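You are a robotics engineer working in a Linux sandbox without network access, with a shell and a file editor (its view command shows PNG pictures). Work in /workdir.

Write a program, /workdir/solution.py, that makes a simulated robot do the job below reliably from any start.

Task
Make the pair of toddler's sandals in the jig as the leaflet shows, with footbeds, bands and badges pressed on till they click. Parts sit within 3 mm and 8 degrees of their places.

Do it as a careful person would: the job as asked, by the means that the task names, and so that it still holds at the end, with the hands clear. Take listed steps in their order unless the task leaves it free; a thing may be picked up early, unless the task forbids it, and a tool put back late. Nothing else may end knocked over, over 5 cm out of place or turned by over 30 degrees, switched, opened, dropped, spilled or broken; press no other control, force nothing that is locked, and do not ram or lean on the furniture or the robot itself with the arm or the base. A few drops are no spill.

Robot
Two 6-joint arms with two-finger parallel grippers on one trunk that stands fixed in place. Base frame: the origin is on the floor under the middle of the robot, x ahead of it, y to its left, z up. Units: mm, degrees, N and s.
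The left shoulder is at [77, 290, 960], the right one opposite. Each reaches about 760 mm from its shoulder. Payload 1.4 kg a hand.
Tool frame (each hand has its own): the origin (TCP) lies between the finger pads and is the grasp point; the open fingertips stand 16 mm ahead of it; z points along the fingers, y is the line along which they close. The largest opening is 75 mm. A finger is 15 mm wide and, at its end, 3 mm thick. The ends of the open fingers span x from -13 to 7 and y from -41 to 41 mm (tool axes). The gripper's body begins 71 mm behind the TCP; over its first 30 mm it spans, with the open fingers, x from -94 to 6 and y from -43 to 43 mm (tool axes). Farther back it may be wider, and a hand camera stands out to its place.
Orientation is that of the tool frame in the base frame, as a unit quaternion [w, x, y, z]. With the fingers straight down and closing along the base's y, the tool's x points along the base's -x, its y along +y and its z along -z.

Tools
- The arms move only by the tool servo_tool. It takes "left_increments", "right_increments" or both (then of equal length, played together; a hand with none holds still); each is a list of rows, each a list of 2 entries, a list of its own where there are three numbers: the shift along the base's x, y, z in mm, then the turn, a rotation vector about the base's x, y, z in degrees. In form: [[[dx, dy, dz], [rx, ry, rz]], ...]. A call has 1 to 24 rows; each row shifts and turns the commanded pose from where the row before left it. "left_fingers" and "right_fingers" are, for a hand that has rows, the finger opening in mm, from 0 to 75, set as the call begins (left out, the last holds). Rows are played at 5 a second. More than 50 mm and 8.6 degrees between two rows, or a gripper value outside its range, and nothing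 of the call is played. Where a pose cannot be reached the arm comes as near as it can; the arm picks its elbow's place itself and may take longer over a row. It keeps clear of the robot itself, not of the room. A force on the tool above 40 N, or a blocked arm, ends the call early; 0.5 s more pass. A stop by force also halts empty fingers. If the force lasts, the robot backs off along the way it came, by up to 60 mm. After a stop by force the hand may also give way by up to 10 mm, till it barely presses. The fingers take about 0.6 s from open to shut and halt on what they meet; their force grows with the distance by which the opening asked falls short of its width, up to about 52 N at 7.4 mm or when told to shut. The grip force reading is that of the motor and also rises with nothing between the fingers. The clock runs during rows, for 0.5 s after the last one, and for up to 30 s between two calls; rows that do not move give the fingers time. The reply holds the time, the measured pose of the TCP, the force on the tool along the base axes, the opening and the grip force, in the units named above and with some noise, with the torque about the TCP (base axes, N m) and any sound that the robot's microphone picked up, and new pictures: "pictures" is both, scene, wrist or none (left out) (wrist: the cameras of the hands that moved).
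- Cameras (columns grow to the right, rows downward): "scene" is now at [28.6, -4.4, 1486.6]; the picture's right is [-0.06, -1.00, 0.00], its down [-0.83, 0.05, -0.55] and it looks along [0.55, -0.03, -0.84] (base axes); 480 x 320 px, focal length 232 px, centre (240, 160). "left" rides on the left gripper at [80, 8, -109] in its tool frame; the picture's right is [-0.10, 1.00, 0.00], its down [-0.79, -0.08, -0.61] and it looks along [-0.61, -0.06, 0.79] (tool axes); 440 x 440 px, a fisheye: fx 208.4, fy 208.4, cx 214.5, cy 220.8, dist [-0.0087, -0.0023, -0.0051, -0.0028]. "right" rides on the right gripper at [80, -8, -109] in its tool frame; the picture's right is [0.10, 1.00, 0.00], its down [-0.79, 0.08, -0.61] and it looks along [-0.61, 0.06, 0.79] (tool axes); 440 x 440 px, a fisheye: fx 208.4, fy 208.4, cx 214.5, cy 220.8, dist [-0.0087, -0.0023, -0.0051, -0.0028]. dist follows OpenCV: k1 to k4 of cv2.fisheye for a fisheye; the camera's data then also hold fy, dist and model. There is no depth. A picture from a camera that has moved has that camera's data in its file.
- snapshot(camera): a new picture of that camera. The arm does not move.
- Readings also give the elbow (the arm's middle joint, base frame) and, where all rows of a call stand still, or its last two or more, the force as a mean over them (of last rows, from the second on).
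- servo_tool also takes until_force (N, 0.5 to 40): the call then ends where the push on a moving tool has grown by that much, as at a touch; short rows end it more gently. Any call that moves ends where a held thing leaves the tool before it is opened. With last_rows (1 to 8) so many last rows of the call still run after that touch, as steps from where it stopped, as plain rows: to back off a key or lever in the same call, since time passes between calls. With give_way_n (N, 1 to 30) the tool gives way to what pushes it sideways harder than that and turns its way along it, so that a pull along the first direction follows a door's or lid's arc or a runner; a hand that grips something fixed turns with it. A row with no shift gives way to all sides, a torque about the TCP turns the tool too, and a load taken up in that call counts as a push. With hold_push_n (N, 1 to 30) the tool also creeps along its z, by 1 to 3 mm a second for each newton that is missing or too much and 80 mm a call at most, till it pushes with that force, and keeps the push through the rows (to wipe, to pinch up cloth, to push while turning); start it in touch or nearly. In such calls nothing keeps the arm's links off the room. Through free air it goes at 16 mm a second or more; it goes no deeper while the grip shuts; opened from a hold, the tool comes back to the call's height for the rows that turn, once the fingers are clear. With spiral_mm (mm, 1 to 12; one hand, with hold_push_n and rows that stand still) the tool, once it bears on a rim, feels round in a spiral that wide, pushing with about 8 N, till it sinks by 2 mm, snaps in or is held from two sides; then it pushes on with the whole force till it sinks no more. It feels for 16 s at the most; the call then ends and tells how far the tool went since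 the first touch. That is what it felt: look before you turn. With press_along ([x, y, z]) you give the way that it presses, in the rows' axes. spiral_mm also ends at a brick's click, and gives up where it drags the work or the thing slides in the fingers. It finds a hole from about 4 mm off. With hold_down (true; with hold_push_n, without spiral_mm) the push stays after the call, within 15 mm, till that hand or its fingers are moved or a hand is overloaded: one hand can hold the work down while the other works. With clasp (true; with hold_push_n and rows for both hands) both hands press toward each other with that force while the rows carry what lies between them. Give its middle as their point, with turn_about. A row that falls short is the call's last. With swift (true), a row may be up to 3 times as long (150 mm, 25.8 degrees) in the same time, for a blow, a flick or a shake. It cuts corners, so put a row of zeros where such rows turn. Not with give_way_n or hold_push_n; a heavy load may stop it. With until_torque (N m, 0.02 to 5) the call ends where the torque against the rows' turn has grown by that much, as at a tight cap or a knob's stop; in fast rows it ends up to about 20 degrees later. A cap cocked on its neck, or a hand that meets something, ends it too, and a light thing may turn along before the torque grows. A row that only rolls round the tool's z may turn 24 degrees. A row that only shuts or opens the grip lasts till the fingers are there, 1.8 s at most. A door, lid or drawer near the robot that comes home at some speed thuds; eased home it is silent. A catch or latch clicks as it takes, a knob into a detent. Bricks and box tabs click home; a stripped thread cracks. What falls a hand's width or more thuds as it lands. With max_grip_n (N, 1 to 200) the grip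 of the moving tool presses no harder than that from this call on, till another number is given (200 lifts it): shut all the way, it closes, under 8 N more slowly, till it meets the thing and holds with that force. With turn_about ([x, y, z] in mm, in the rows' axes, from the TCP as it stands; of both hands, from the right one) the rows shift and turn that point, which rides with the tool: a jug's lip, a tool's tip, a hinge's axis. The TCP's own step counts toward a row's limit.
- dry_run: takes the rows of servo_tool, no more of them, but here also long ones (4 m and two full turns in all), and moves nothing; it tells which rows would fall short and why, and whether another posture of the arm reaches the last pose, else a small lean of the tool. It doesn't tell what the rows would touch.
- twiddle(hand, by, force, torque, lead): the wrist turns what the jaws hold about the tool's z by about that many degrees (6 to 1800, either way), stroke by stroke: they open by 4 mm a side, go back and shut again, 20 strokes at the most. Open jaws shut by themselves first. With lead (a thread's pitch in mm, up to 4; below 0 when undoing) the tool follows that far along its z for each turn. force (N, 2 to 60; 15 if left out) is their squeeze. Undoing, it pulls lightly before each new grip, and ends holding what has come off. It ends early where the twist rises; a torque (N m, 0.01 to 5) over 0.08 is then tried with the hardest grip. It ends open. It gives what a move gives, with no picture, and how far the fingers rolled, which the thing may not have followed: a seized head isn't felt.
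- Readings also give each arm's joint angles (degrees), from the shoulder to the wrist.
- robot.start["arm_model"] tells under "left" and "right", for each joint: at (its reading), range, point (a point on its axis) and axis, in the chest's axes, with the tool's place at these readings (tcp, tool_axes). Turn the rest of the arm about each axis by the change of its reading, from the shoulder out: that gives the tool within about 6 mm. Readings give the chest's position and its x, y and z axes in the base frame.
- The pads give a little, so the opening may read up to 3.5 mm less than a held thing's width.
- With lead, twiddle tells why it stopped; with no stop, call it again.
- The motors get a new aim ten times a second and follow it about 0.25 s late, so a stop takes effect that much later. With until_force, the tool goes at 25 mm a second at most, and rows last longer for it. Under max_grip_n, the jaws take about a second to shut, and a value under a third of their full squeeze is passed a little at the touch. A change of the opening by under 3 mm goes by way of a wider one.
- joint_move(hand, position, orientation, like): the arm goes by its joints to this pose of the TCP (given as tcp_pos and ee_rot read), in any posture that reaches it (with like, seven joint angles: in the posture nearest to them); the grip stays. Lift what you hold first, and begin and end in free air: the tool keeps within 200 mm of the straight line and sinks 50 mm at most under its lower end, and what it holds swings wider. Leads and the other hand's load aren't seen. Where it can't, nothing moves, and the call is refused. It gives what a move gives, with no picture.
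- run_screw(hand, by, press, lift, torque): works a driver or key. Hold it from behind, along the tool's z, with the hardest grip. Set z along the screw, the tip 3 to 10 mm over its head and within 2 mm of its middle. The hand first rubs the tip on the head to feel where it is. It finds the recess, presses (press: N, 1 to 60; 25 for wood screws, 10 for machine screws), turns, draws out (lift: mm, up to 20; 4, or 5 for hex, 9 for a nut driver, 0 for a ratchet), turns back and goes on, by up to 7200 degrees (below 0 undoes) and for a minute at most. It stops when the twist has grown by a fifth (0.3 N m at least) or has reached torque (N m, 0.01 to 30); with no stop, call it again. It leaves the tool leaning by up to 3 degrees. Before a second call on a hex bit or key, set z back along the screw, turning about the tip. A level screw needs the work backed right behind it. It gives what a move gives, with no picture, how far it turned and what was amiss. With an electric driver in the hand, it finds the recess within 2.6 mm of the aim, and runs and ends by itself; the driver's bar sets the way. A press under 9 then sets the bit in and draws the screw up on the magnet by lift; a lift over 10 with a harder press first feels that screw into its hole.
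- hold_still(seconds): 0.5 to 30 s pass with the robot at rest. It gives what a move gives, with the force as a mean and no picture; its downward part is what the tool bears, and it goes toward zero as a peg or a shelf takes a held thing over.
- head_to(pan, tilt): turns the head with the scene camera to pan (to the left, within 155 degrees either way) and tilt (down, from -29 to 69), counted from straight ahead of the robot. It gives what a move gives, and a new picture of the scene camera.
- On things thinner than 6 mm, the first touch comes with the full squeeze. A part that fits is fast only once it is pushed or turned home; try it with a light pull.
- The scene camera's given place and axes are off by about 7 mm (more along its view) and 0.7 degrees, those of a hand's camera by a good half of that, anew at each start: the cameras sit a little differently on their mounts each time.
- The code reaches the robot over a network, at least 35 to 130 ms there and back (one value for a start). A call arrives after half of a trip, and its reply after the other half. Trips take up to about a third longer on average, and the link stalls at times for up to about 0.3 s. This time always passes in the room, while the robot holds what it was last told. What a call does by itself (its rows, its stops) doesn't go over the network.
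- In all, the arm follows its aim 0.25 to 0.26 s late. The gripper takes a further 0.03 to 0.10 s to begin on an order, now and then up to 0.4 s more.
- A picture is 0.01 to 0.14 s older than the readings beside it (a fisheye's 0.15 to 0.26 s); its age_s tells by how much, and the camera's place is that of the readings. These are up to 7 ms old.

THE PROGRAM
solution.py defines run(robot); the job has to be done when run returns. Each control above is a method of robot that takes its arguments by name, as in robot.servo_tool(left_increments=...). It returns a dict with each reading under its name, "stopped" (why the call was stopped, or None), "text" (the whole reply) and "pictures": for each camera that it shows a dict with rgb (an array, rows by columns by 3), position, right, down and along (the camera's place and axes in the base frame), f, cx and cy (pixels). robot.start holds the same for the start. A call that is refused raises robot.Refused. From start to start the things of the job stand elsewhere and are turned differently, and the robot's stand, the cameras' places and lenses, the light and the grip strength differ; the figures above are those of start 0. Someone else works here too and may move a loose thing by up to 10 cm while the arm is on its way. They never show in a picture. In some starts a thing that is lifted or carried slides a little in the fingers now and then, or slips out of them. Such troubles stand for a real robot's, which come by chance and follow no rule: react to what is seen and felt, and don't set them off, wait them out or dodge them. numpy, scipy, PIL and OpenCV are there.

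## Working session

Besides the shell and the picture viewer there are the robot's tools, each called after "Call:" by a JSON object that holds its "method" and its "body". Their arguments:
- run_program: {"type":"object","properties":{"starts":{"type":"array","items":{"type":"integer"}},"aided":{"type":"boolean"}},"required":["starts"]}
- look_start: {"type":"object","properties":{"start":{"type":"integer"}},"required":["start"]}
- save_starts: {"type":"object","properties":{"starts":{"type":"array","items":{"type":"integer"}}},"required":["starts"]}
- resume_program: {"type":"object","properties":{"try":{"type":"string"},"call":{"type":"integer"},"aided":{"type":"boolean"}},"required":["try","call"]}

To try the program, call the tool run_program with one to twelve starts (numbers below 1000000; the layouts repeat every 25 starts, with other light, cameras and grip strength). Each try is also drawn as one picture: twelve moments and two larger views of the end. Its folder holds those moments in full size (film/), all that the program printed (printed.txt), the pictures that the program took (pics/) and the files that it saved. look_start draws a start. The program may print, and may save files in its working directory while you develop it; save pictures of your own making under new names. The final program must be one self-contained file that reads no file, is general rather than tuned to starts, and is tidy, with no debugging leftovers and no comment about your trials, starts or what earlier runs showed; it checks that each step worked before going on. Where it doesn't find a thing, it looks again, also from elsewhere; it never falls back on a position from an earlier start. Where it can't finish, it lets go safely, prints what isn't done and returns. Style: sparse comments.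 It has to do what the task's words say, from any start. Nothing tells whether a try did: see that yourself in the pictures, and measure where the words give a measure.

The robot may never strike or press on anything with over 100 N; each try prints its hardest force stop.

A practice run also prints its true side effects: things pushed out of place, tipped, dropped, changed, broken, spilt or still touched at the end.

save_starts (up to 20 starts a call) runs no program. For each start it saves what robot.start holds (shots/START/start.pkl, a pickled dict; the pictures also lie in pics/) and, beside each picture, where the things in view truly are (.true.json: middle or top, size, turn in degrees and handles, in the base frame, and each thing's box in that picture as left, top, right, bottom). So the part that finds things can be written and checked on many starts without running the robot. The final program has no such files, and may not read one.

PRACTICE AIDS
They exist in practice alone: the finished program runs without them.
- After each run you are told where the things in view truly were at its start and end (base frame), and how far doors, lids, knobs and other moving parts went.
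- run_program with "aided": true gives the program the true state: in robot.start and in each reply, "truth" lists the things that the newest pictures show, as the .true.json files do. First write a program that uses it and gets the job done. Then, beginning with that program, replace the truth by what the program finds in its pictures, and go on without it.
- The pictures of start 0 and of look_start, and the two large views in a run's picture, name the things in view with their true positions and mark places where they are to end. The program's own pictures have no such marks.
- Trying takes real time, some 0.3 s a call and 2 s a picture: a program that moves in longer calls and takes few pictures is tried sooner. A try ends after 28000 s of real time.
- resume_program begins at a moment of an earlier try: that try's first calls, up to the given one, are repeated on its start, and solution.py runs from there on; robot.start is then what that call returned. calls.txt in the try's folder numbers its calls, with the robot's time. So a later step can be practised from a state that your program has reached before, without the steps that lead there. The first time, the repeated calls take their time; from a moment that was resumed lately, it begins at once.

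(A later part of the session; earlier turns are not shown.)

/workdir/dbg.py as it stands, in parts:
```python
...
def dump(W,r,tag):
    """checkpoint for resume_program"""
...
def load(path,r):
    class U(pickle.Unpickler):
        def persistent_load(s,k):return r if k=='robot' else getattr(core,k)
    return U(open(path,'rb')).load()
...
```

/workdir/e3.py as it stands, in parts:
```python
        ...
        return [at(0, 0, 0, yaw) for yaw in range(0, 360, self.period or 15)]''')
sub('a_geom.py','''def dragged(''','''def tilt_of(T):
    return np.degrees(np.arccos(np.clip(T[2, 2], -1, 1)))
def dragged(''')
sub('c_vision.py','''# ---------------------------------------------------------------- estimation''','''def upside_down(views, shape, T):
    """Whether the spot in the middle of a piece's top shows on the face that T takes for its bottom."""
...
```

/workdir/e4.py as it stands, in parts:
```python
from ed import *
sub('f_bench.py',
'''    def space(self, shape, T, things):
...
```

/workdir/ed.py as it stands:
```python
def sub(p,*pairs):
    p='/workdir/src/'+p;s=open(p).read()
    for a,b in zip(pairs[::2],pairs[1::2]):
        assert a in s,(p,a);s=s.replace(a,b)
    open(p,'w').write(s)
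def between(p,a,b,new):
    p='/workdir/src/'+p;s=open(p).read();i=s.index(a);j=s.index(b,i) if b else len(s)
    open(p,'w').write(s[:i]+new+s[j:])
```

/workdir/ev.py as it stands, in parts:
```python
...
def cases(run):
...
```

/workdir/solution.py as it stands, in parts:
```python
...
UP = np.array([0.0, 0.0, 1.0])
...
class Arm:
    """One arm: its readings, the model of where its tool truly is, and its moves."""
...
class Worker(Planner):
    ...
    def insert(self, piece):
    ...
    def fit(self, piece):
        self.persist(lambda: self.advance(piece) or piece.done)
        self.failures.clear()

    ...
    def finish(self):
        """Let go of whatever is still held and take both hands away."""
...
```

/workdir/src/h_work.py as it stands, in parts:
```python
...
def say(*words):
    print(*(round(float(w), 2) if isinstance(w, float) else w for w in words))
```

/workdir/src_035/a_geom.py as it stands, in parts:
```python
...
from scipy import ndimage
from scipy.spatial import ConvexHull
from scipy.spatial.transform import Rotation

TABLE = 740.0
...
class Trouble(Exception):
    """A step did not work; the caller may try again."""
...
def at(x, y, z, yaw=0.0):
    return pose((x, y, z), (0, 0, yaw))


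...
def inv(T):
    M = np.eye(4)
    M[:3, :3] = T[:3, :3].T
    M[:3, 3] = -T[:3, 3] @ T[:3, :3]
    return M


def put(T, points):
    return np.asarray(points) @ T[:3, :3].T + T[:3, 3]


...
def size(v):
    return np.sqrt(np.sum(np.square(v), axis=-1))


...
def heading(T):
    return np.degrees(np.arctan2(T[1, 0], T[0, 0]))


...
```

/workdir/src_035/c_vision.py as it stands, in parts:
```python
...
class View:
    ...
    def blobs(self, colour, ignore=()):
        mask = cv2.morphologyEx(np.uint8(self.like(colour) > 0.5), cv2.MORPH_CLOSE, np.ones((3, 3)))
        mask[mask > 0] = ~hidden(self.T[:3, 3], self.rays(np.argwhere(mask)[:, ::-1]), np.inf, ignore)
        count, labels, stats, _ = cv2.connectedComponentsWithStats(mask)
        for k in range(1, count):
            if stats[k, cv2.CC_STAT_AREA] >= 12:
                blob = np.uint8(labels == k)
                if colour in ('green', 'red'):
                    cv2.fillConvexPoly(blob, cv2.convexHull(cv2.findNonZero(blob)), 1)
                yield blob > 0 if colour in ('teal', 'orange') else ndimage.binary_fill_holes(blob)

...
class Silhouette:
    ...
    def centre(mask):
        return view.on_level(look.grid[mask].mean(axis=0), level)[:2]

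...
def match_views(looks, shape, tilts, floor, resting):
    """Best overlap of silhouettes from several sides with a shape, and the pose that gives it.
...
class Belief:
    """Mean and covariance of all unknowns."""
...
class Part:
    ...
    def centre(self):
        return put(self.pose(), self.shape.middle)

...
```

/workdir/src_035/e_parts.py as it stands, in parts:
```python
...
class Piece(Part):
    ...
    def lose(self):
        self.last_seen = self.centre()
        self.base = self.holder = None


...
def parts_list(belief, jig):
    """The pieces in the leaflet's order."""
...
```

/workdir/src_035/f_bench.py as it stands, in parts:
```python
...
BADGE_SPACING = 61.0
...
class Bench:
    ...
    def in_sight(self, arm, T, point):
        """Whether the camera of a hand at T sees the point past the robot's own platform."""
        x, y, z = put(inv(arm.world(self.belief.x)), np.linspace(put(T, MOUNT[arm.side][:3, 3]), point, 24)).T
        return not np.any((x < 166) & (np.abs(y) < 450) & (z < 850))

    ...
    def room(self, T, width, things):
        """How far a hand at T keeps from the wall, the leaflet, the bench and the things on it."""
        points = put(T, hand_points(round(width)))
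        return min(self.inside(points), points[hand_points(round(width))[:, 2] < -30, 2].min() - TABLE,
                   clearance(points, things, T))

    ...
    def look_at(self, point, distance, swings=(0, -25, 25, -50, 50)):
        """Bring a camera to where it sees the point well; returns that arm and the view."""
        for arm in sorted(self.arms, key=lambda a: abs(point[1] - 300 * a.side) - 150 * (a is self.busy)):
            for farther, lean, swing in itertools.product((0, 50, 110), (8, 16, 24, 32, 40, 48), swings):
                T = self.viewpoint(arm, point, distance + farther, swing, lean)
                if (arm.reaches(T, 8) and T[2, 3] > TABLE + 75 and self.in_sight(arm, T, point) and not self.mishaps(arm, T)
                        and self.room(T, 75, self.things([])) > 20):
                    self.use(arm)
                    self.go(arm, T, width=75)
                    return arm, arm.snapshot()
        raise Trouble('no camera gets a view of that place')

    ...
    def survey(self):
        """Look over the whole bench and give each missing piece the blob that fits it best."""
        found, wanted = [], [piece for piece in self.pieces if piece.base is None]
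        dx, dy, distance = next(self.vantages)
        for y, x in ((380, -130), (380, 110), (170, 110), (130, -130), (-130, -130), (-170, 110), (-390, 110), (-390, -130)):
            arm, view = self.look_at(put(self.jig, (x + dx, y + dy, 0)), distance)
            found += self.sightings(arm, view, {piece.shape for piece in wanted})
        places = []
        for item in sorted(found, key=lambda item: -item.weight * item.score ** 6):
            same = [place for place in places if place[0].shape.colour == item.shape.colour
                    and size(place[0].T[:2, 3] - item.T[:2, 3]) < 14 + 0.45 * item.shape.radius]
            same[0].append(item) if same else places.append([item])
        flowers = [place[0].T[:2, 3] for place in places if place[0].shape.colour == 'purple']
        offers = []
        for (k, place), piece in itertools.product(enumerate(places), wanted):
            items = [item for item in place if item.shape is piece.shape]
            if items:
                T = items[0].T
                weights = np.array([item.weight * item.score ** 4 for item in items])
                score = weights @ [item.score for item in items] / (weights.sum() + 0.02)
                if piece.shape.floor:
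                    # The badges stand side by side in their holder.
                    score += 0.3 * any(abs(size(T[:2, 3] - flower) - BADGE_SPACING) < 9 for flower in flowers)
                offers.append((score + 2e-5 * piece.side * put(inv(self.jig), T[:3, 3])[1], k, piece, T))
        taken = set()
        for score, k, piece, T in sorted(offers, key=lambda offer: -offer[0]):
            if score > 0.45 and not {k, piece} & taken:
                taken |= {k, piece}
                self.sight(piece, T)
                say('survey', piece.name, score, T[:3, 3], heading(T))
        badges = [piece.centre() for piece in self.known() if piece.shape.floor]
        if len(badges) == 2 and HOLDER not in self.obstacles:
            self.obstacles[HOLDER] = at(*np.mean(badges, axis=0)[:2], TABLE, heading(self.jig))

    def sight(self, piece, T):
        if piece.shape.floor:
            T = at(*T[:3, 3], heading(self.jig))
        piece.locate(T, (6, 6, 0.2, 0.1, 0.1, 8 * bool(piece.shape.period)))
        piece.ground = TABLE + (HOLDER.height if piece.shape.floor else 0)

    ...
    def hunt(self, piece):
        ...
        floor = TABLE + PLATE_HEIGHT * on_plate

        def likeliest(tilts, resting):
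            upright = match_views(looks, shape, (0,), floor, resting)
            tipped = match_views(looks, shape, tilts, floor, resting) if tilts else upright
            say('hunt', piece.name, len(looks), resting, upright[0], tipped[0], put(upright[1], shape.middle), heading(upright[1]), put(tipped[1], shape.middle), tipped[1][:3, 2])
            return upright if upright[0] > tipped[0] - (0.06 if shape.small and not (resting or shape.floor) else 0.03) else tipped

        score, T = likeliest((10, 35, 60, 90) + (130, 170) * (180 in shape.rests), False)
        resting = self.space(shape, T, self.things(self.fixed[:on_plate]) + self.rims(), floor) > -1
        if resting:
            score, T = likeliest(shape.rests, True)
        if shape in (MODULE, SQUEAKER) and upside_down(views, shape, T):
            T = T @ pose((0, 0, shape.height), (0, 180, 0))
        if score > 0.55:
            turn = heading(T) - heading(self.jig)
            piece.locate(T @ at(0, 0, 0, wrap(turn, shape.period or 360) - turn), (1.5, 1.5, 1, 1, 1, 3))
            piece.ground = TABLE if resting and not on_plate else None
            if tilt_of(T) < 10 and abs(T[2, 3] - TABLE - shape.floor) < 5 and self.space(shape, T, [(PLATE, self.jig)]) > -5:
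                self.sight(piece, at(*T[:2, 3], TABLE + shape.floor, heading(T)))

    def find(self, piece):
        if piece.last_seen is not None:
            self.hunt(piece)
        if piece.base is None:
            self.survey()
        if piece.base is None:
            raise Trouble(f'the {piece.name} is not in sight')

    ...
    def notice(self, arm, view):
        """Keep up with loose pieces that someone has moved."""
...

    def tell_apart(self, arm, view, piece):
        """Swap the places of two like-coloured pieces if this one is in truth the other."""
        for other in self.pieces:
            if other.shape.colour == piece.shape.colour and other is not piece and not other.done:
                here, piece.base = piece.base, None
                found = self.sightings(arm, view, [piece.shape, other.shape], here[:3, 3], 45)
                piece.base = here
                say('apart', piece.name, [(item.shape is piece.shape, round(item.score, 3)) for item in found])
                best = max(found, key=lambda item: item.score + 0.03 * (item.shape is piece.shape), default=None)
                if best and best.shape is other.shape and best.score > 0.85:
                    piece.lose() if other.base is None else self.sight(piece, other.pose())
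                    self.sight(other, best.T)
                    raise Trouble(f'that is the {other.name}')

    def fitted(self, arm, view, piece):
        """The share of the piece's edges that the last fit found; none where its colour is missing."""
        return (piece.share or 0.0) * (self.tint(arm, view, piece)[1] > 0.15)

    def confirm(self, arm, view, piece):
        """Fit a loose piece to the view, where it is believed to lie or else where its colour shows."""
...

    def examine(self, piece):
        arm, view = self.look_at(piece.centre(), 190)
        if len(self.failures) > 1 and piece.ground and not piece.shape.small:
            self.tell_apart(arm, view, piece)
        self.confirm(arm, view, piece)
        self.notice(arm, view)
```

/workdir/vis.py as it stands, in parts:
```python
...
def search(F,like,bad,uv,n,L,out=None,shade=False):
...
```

View /workdir/v/a.png

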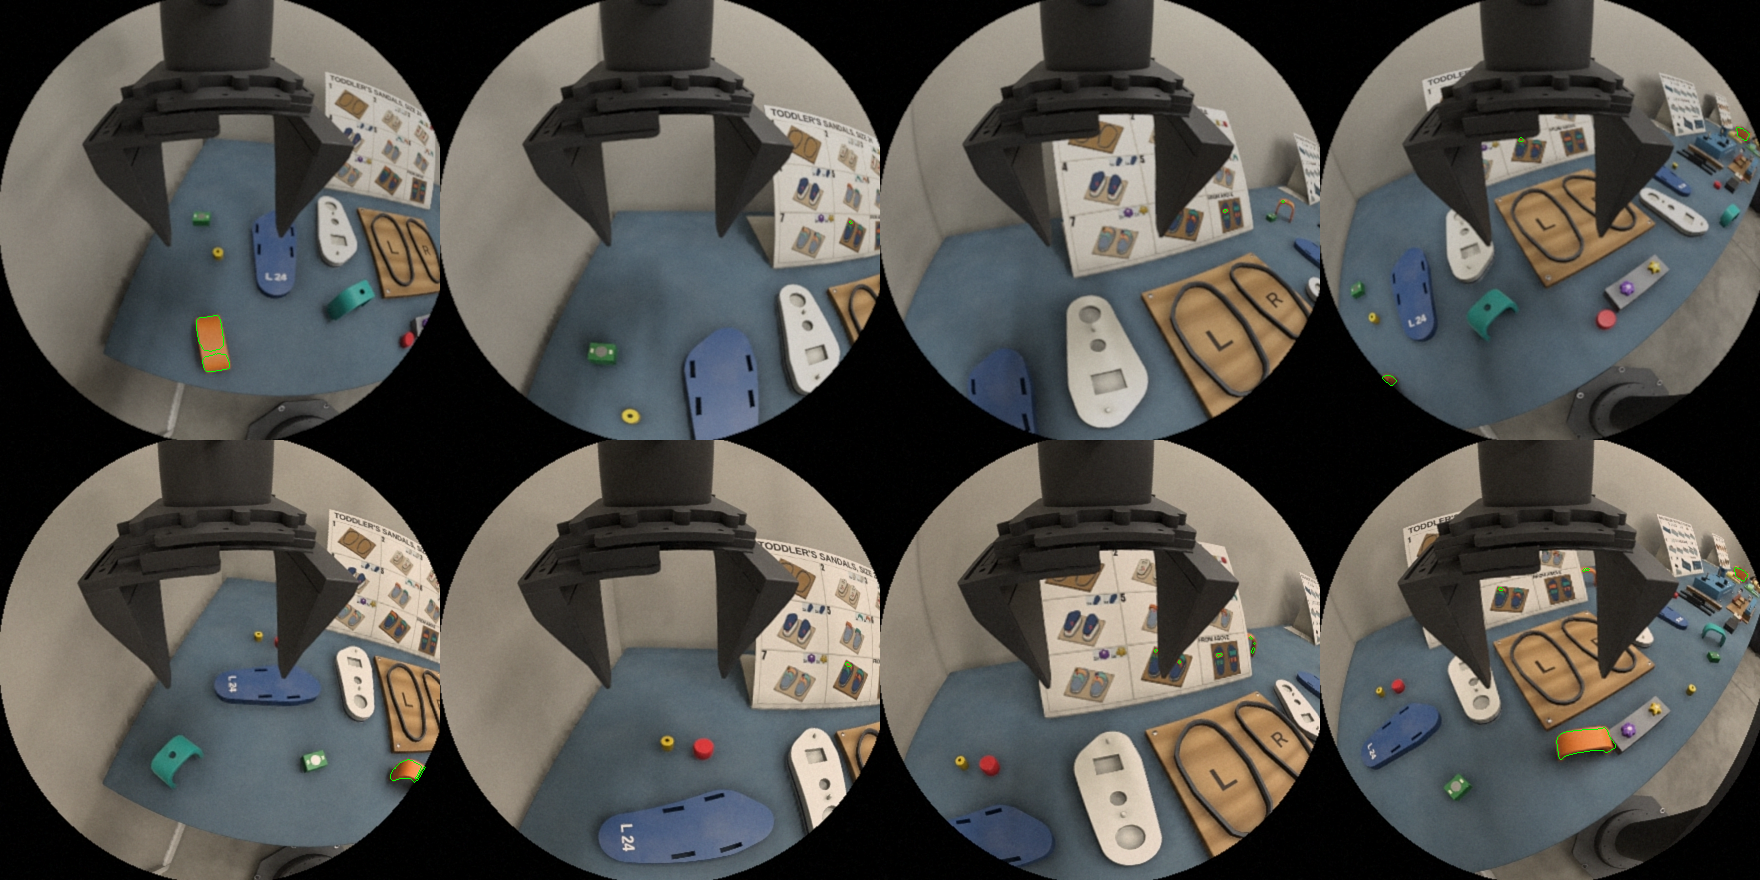

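```bash
cd /workdir && python3 - <<'E'
from ed import *
sub('a_geom.py',"from scipy.spatial import ConvexHull\n","from scipy.optimize import linear_sum_assignment\nfrom scipy.spatial import ConvexHull\n")
sub('c_vision.py',"""np.ones((3, 3)))
        mask[mask > 0]""","""np.ones((3, 3)))
        if colour == 'orange':
            # A sheen bleaches a stripe across a band.
            mask |= cv2.morphologyEx(mask, cv2.MORPH_CLOSE, np.ones((13, 13))) & (np.abs(self.hue) < 25) & (self.light > self.level)
        mask[mask > 0]""")
between('f_bench.py',"        offers = []\n","        badges = [","""        scores, poses = np.zeros((len(places), len(wanted))), {}
        for (k, place), (n, piece) in itertools.product(enumerate(places), enumerate(wanted)):
            items = [item for item in place if item.shape is piece.shape]
            if items:
                T = poses[k, n] = items[0].T
                weights = np.array([item.weight * item.score ** 4 for item in items])
                scores[k, n] = weights @ [item.score for item in items] / (weights.sum() + 0.02)
                scores[k, n] += 2e-5 * piece.side * put(inv(self.jig), T[:3, 3])[1]
                if piece.shape.floor:
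                    # The badges stand side by side in their holder.
                    scores[k, n] += 0.3 * any(abs(size(T[:2, 3] - flower) - BADGE_SPACING) < 9 for flower in flowers)
        for k, n in zip(*linear_sum_assignment(np.where(scores > 0.45, scores, 0), maximize=True)):
            if scores[k, n] > 0.45:
                self.sight(wanted[n], poses[k, n])
                say('survey', wanted[n].name, scores[k, n], poses[k, n][:3, 3], heading(poses[k, n]), np.sort(scores[k])[-2])
""")
sub('f_bench.py',"give each missing piece the blob that fits it best.","share out the blobs among the missing pieces.",
"""        score, T = likeliest((10, 35, 60, 90) + (130, 170) * (180 in shape.rests), False)
""","""        score, T = likeliest((10, 35, 60, 90) + (130, 170) * (180 in shape.rests), False)
        for other in self.pieces:
            if other.shape.colour == shape.colour and not (other is piece or other.done or shape.small):
                rival, where = match_views(looks, other.shape, (0,), floor, False)
                say('rival', other.name, rival, score)
                if rival > max(score + 0.02, 0.8):
                    piece.last_seen = None if other.base is None else other.centre()
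                    self.sight(other, at(*where[:2, 3], TABLE, heading(where)))
                    raise Trouble(f'that is the {other.name}')
""")
between('f_bench.py',"    def tell_apart(","    def fitted(","")
between('f_bench.py',"    def examine(",None,'''    def examine(self, piece):
        if len(self.failures) > 1 and not piece.shape.small:
            piece.lose()
            self.find(piece)
        arm, view = self.look_at(piece.centre(), 190)
        self.confirm(arm, view, piece)
        self.notice(arm, view)


''')
sub('f_bench.py',"""        for arm in sorted(self.arms, key=lambda a: abs(point[1] - 300 * a.side) - 150 * (a is self.busy)):
            for farther""","""        arms = sorted(self.arms, key=lambda a: abs(point[1] - 300 * a.side) - 150 * (a is self.busy))
        for mishaps, arm in itertools.product((0, 2, np.inf), arms):
            for farther""","""and self.in_sight(arm, T, point) and not self.mishaps(arm, T)
                        and self.room(""","""and self.in_sight(arm, T, point)
                        and self.mishaps(arm, T) <= mishaps and self.room(""")
E
python3 build.py; cat rec.py | head -40; sed -n 1,12p src/g_plan.py
```

```text
"""records hunts for offline study"""
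import pickle
def install(core,path,index):
    f=open(path,'wb');g=core.match_views
    def h(looks,shape,tilts,floor,resting):
        if tilts==(0,) and not resting:pickle.dump(dict(i=index(),looks=looks,shape=shape),f);f.flush()
        return g(looks,shape,tilts,floor,resting)
    core.match_views=h
# ---------------------------------------------------------------- planning

def awkwardness(point):
    """How far a place is from where either arm works best."""
    return abs(np.hypot(point[0] - 60, abs(point[1]) - 300) - 385)


class Planner(Bench):
    """Chooses arms, grasps and spots."""
    margin = 5.0

    def cost(self, arm, T, width, things, margin=None):
```

```bash
cd /workdir && cat > t56.py <<'E'
from dbg import *
P=parts_list(Belief(),None)
for d in sorted(glob.glob('runs/029*')+glob.glob('runs/030*')+glob.glob('runs/032*')):
    if not os.path.exists(d+'/cases.pk'):continue
    f=open(d+'/cases.pk','rb');C=[]
    try:
        while 1:C.append(pickle.load(f))
    except Exception:pass
    C=[c for c in C if 'looks' in c and not c['shape'].small][:3]
    for c in C:
        s=c['shape'];same=[p for p in P if p.shape.colour==s.colour]
        me=min(same,key=lambda p:abs(p.shape.corners-s.corners).max() if p.shape.corners.shape==s.corners.shape else 1e9)
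        print(d[5:],c['i'],me.name,len(c['looks']),[round(match_views(c['looks'],p.shape,(0,),TABLE,False)[0],2) for p in sorted(same,key=lambda p:p is not me)],flush=True)
E
OMP_NUM_THREADS=1 timeout 550 python3 t56.py
```

```text
029_start200 65 left sole 4 [np.float64(0.95), np.float64(0.89)]
029_start200 91 left sole 4 [np.float64(0.93), np.float64(0.88)]
029_start200 347 left footbed 4 [np.float64(0.95), np.float64(0.91)]
029_start202 450 left high band 4 [np.float64(0.95), np.float64(0.84)]
029_start202 489 right high band 4 [np.float64(0.65), np.float64(0.59)]
029_start203 65 left sole 4 [np.float64(0.98), np.float64(0.88)]
029_start203 120 right sole 4 [np.float64(0.98), np.float64(0.93)]
029_start203 406 right high band 4 [np.float64(0.79), np.float64(0.67)]
029_start205 66 left sole 4 [np.float64(0.96), np.float64(0.87)]
029_start205 514 left low band 4 [np.float64(0.67), np.float64(0.6)]
029_start205 525 left low band 4 [np.float64(0.7), np.float64(0.65)]
029_start206 65 left sole 4 [np.float64(0.96), np.float64(0.91)]
029_start206 106 right sole 4 [np.float64(0.98), np.float64(0.89)]
029_start206 385 left high band 4 [np.float64(0.54), np.float64(0.5)]
029_start208 298 left footbed 4 [np.float64(0.95), np.float64(0.91)]
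029_start208 389 right low band 4 [np.float64(0.95), np.float64(0.83)]
029_start209 261 left footbed 4 [np.float64(0.95), np.float64(0.89)]
029_start209 278 left footbed 4 [np.float64(0.95), np.float64(0.9)]
029_start209 343 left low band 4 [np.float64(0.88), np.float64(0.74)]
029_start216 60 left sole 4 [np.float64(0.72), np.float64(0.79)]
029_start216 70 left sole 4 [np.float64(0.77), np.float64(0.72)]
029_start216 86 left sole 4 [np.float64(0.85), np.float64(0.81)]
029_start224 89 right sole 4 [np.float64(0.97), np.float64(0.88)]
029_start224 108 right sole 4 [np.float64(0.98), np.float64(0.89)]
030_start225 64 left sole 2 [np.float64(0.88), np.float64(0.83)]
030_start225 299 left footbed 4 [np.float64(0.95), np.float64(0.91)]
030_start225 318 left footbed 3 [np.float64(0.97), np.float64(0.91)]
030_start230 67 left sole 4 [np.float64(0.96), np.float64(0.87)]
030_start233 95 right sole 4 [np.float64(0.94), np.float64(0.93)]
030_start234 265 left footbed 2 [np.float64(0.96), np.float64(0.91)]
030_start234 302 right footbed 4 [np.float64(0.98), np.float64(0.92)]
030_start235 286 right footbed 2 [np.float64(0.94), np.float64(0.89)]
032_start206 386 left high band 4 [np.float64(0.53), np.float64(0.5)]
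032_start206 409 left high band 4 [np.float64(0.47), np.float64(0.47)]
032_start206 449 left high band 4 [np.float64(0.95), np.float64(0.86)]
```

```bash
cd /workdir && cat sol_drop.py; cat score.py; cat lg.sh; cat resume.txt
```

```text
import sys; sys.path.insert(0,'/workdir')
from exp import *
import re,random
@harness
def run(W,r):
    r.cap=1300
    start=int(re.search(r'start(\d+)',os.getcwd())[1]);rnd=random.Random(start)
    victims=set(rnd.sample([p.name for p in W.pieces[:14]],2)+[rnd.choice([p.name for p in W.pieces[10:14]])]+([W.pieces[15].name] if start%2 else []))
    print('victims',victims)
    play=core.Arm.play
    def drop(a,rows,width=None,**o):
        if a.held and a.held.name in victims and not o and len(rows)>6 and sys._getframe(1).f_code.co_name=='travel':
            victims.discard(a.held.name);k=rnd.randint(1,len(rows)-3)
            play(a,rows[:k]);print('DROP',a.held.name,'row',k,len(rows),a.held.centre())
            play(a,rows[k:k+2],width=a.width+16);a.holding=99
            return 'the held thing left the tool (test)'
        return play(a,rows,width,**o)
    core.Arm.play=drop
    try:
        for p in W.pieces:
            if not p.done:dump(W,r,p.name);W.fit(p)
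    except Trouble as e:print('GAVE UP',e)
    dump(W,r,'end');W.finish()
# score.py RUN : last truth of every part in the aided logs, and the troubles printed
from dbg import *
import re
for d in sorted(glob.glob(f'/workdir/runs/{sys.argv[1]}_start*')):
    L,base=read_log(os.path.basename(d));T0=L[0][2]['truth']
    last={};b=[t['centre'] for t in T0 if 'star' in t['name']][0];jx,jy=b[0]+176,b[1]+30.6
    for i,(n,k,o) in enumerate(L):
        for t in o.get('truth',[]):
            z=t['centre'][2];nm=t['name']
            if any(w in nm for w in('squeaker','light module','heel cushion')):
                if 765<z<785 and abs(t['centre'][0]-jx)<90 and abs(abs(t['centre'][1]-jy)-62)<6:last[nm,int(t['centre'][1]>jy)]=(z,t['tilt'],t['yaw'])
            elif 'badge' in nm:last[nm]=(z,t['tilt'],t['yaw'])
    bad=[(k,v) for k,v in last.items() if (abs(v[0]-(831.5 if isinstance(k,str) else 771))>0.6 or v[1]>3 or (isinstance(k,str) and abs(wrap(v[2]+90))>4))]
    txt=open(d+'/out.txt').read().split('\n')
    tr=[l[:70] for l in txt if l.startswith(('the ','GAVE','Trace','STUCK','drag ','pressed','no ','there','that')) or 'pop' in l or 'thud' in l]
    tr=[re.sub(r' \[.*','',l) for l in tr if 'has been moved' not in l]
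    print(d[-3:],len(last),bad,'|','; '.join(tr)[:420])
# lg.sh run_start [tail] : condensed log
grep -v -E "^(watch|refit|confirm|survey|apart|touch|grip|inspect|   #.*force$|   near|   miss|resight)" runs/${1/_/_start}/out.txt | cut -c1-${3:-150} | uniq -c | tail -${2:-12}
runs/029_start206/ck_0366.pkl 378 427 162 800
runs/029_start216/ck_0351.pkl 362 455 -270 800
runs/029_start205/ck_0490.pkl 507 420 166 800
runs/029_start218/ck_0127.pkl 146 530 8 800
runs/029_start224/ck_0193.pkl 206 591 87 800
runs/029_start209/ck_0465.pkl 477 391 -110 800
runs/029_start203/ck_0433.pkl 477 435 -167 831
runs/029_start200/ck_0161.pkl 174 603 90 800
runs/029_start202/ck_0270.pkl 288 355 -121 800
```

```bash
cd /workdir && cat > sol_mix.py <<'E'
import sys; sys.path.insert(0,'/workdir')
from exp import *
import re,random
@harness
def run(W,r):
    r.cap=1400
    start=int(re.search(r'start(\d+)',os.getcwd())[1]);rnd=random.Random(start)
    victims=set([rnd.choice([p.name for p in W.pieces[2:8]]),rnd.choice([p.name for p in W.pieces[10:14]]),rnd.choice([p.name for p in W.pieces[14:]])])
    if start%25 in (1,11,21):victims=set()
    print('victims',victims)
    play=core.Arm.play
    def drop(a,rows,width=None,**o):
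        if a.held and a.held.name in victims and not o and len(rows)>6 and sys._getframe(1).f_code.co_name=='travel':
            victims.discard(a.held.name);k=rnd.randint(1,len(rows)-3)
            play(a,rows[:k]);print('DROP',a.held.name,'row',k,len(rows),a.held.centre())
            play(a,rows[k:k+2],width=a.width+16);a.holding=99
            return 'the held thing left the tool (test)'
        return play(a,rows,width,**o)
    core.Arm.play=drop
    try:
        for p in W.pieces[:3 if start%25==1 else 99]:
            if not p.done:dump(W,r,p.name);W.fit(p)
    except Trouble as e:print('GAVE UP',e)
    dump(W,r,'end');W.finish()
E
cp sol_mix.py solution.py
```

```text
(no output)
```

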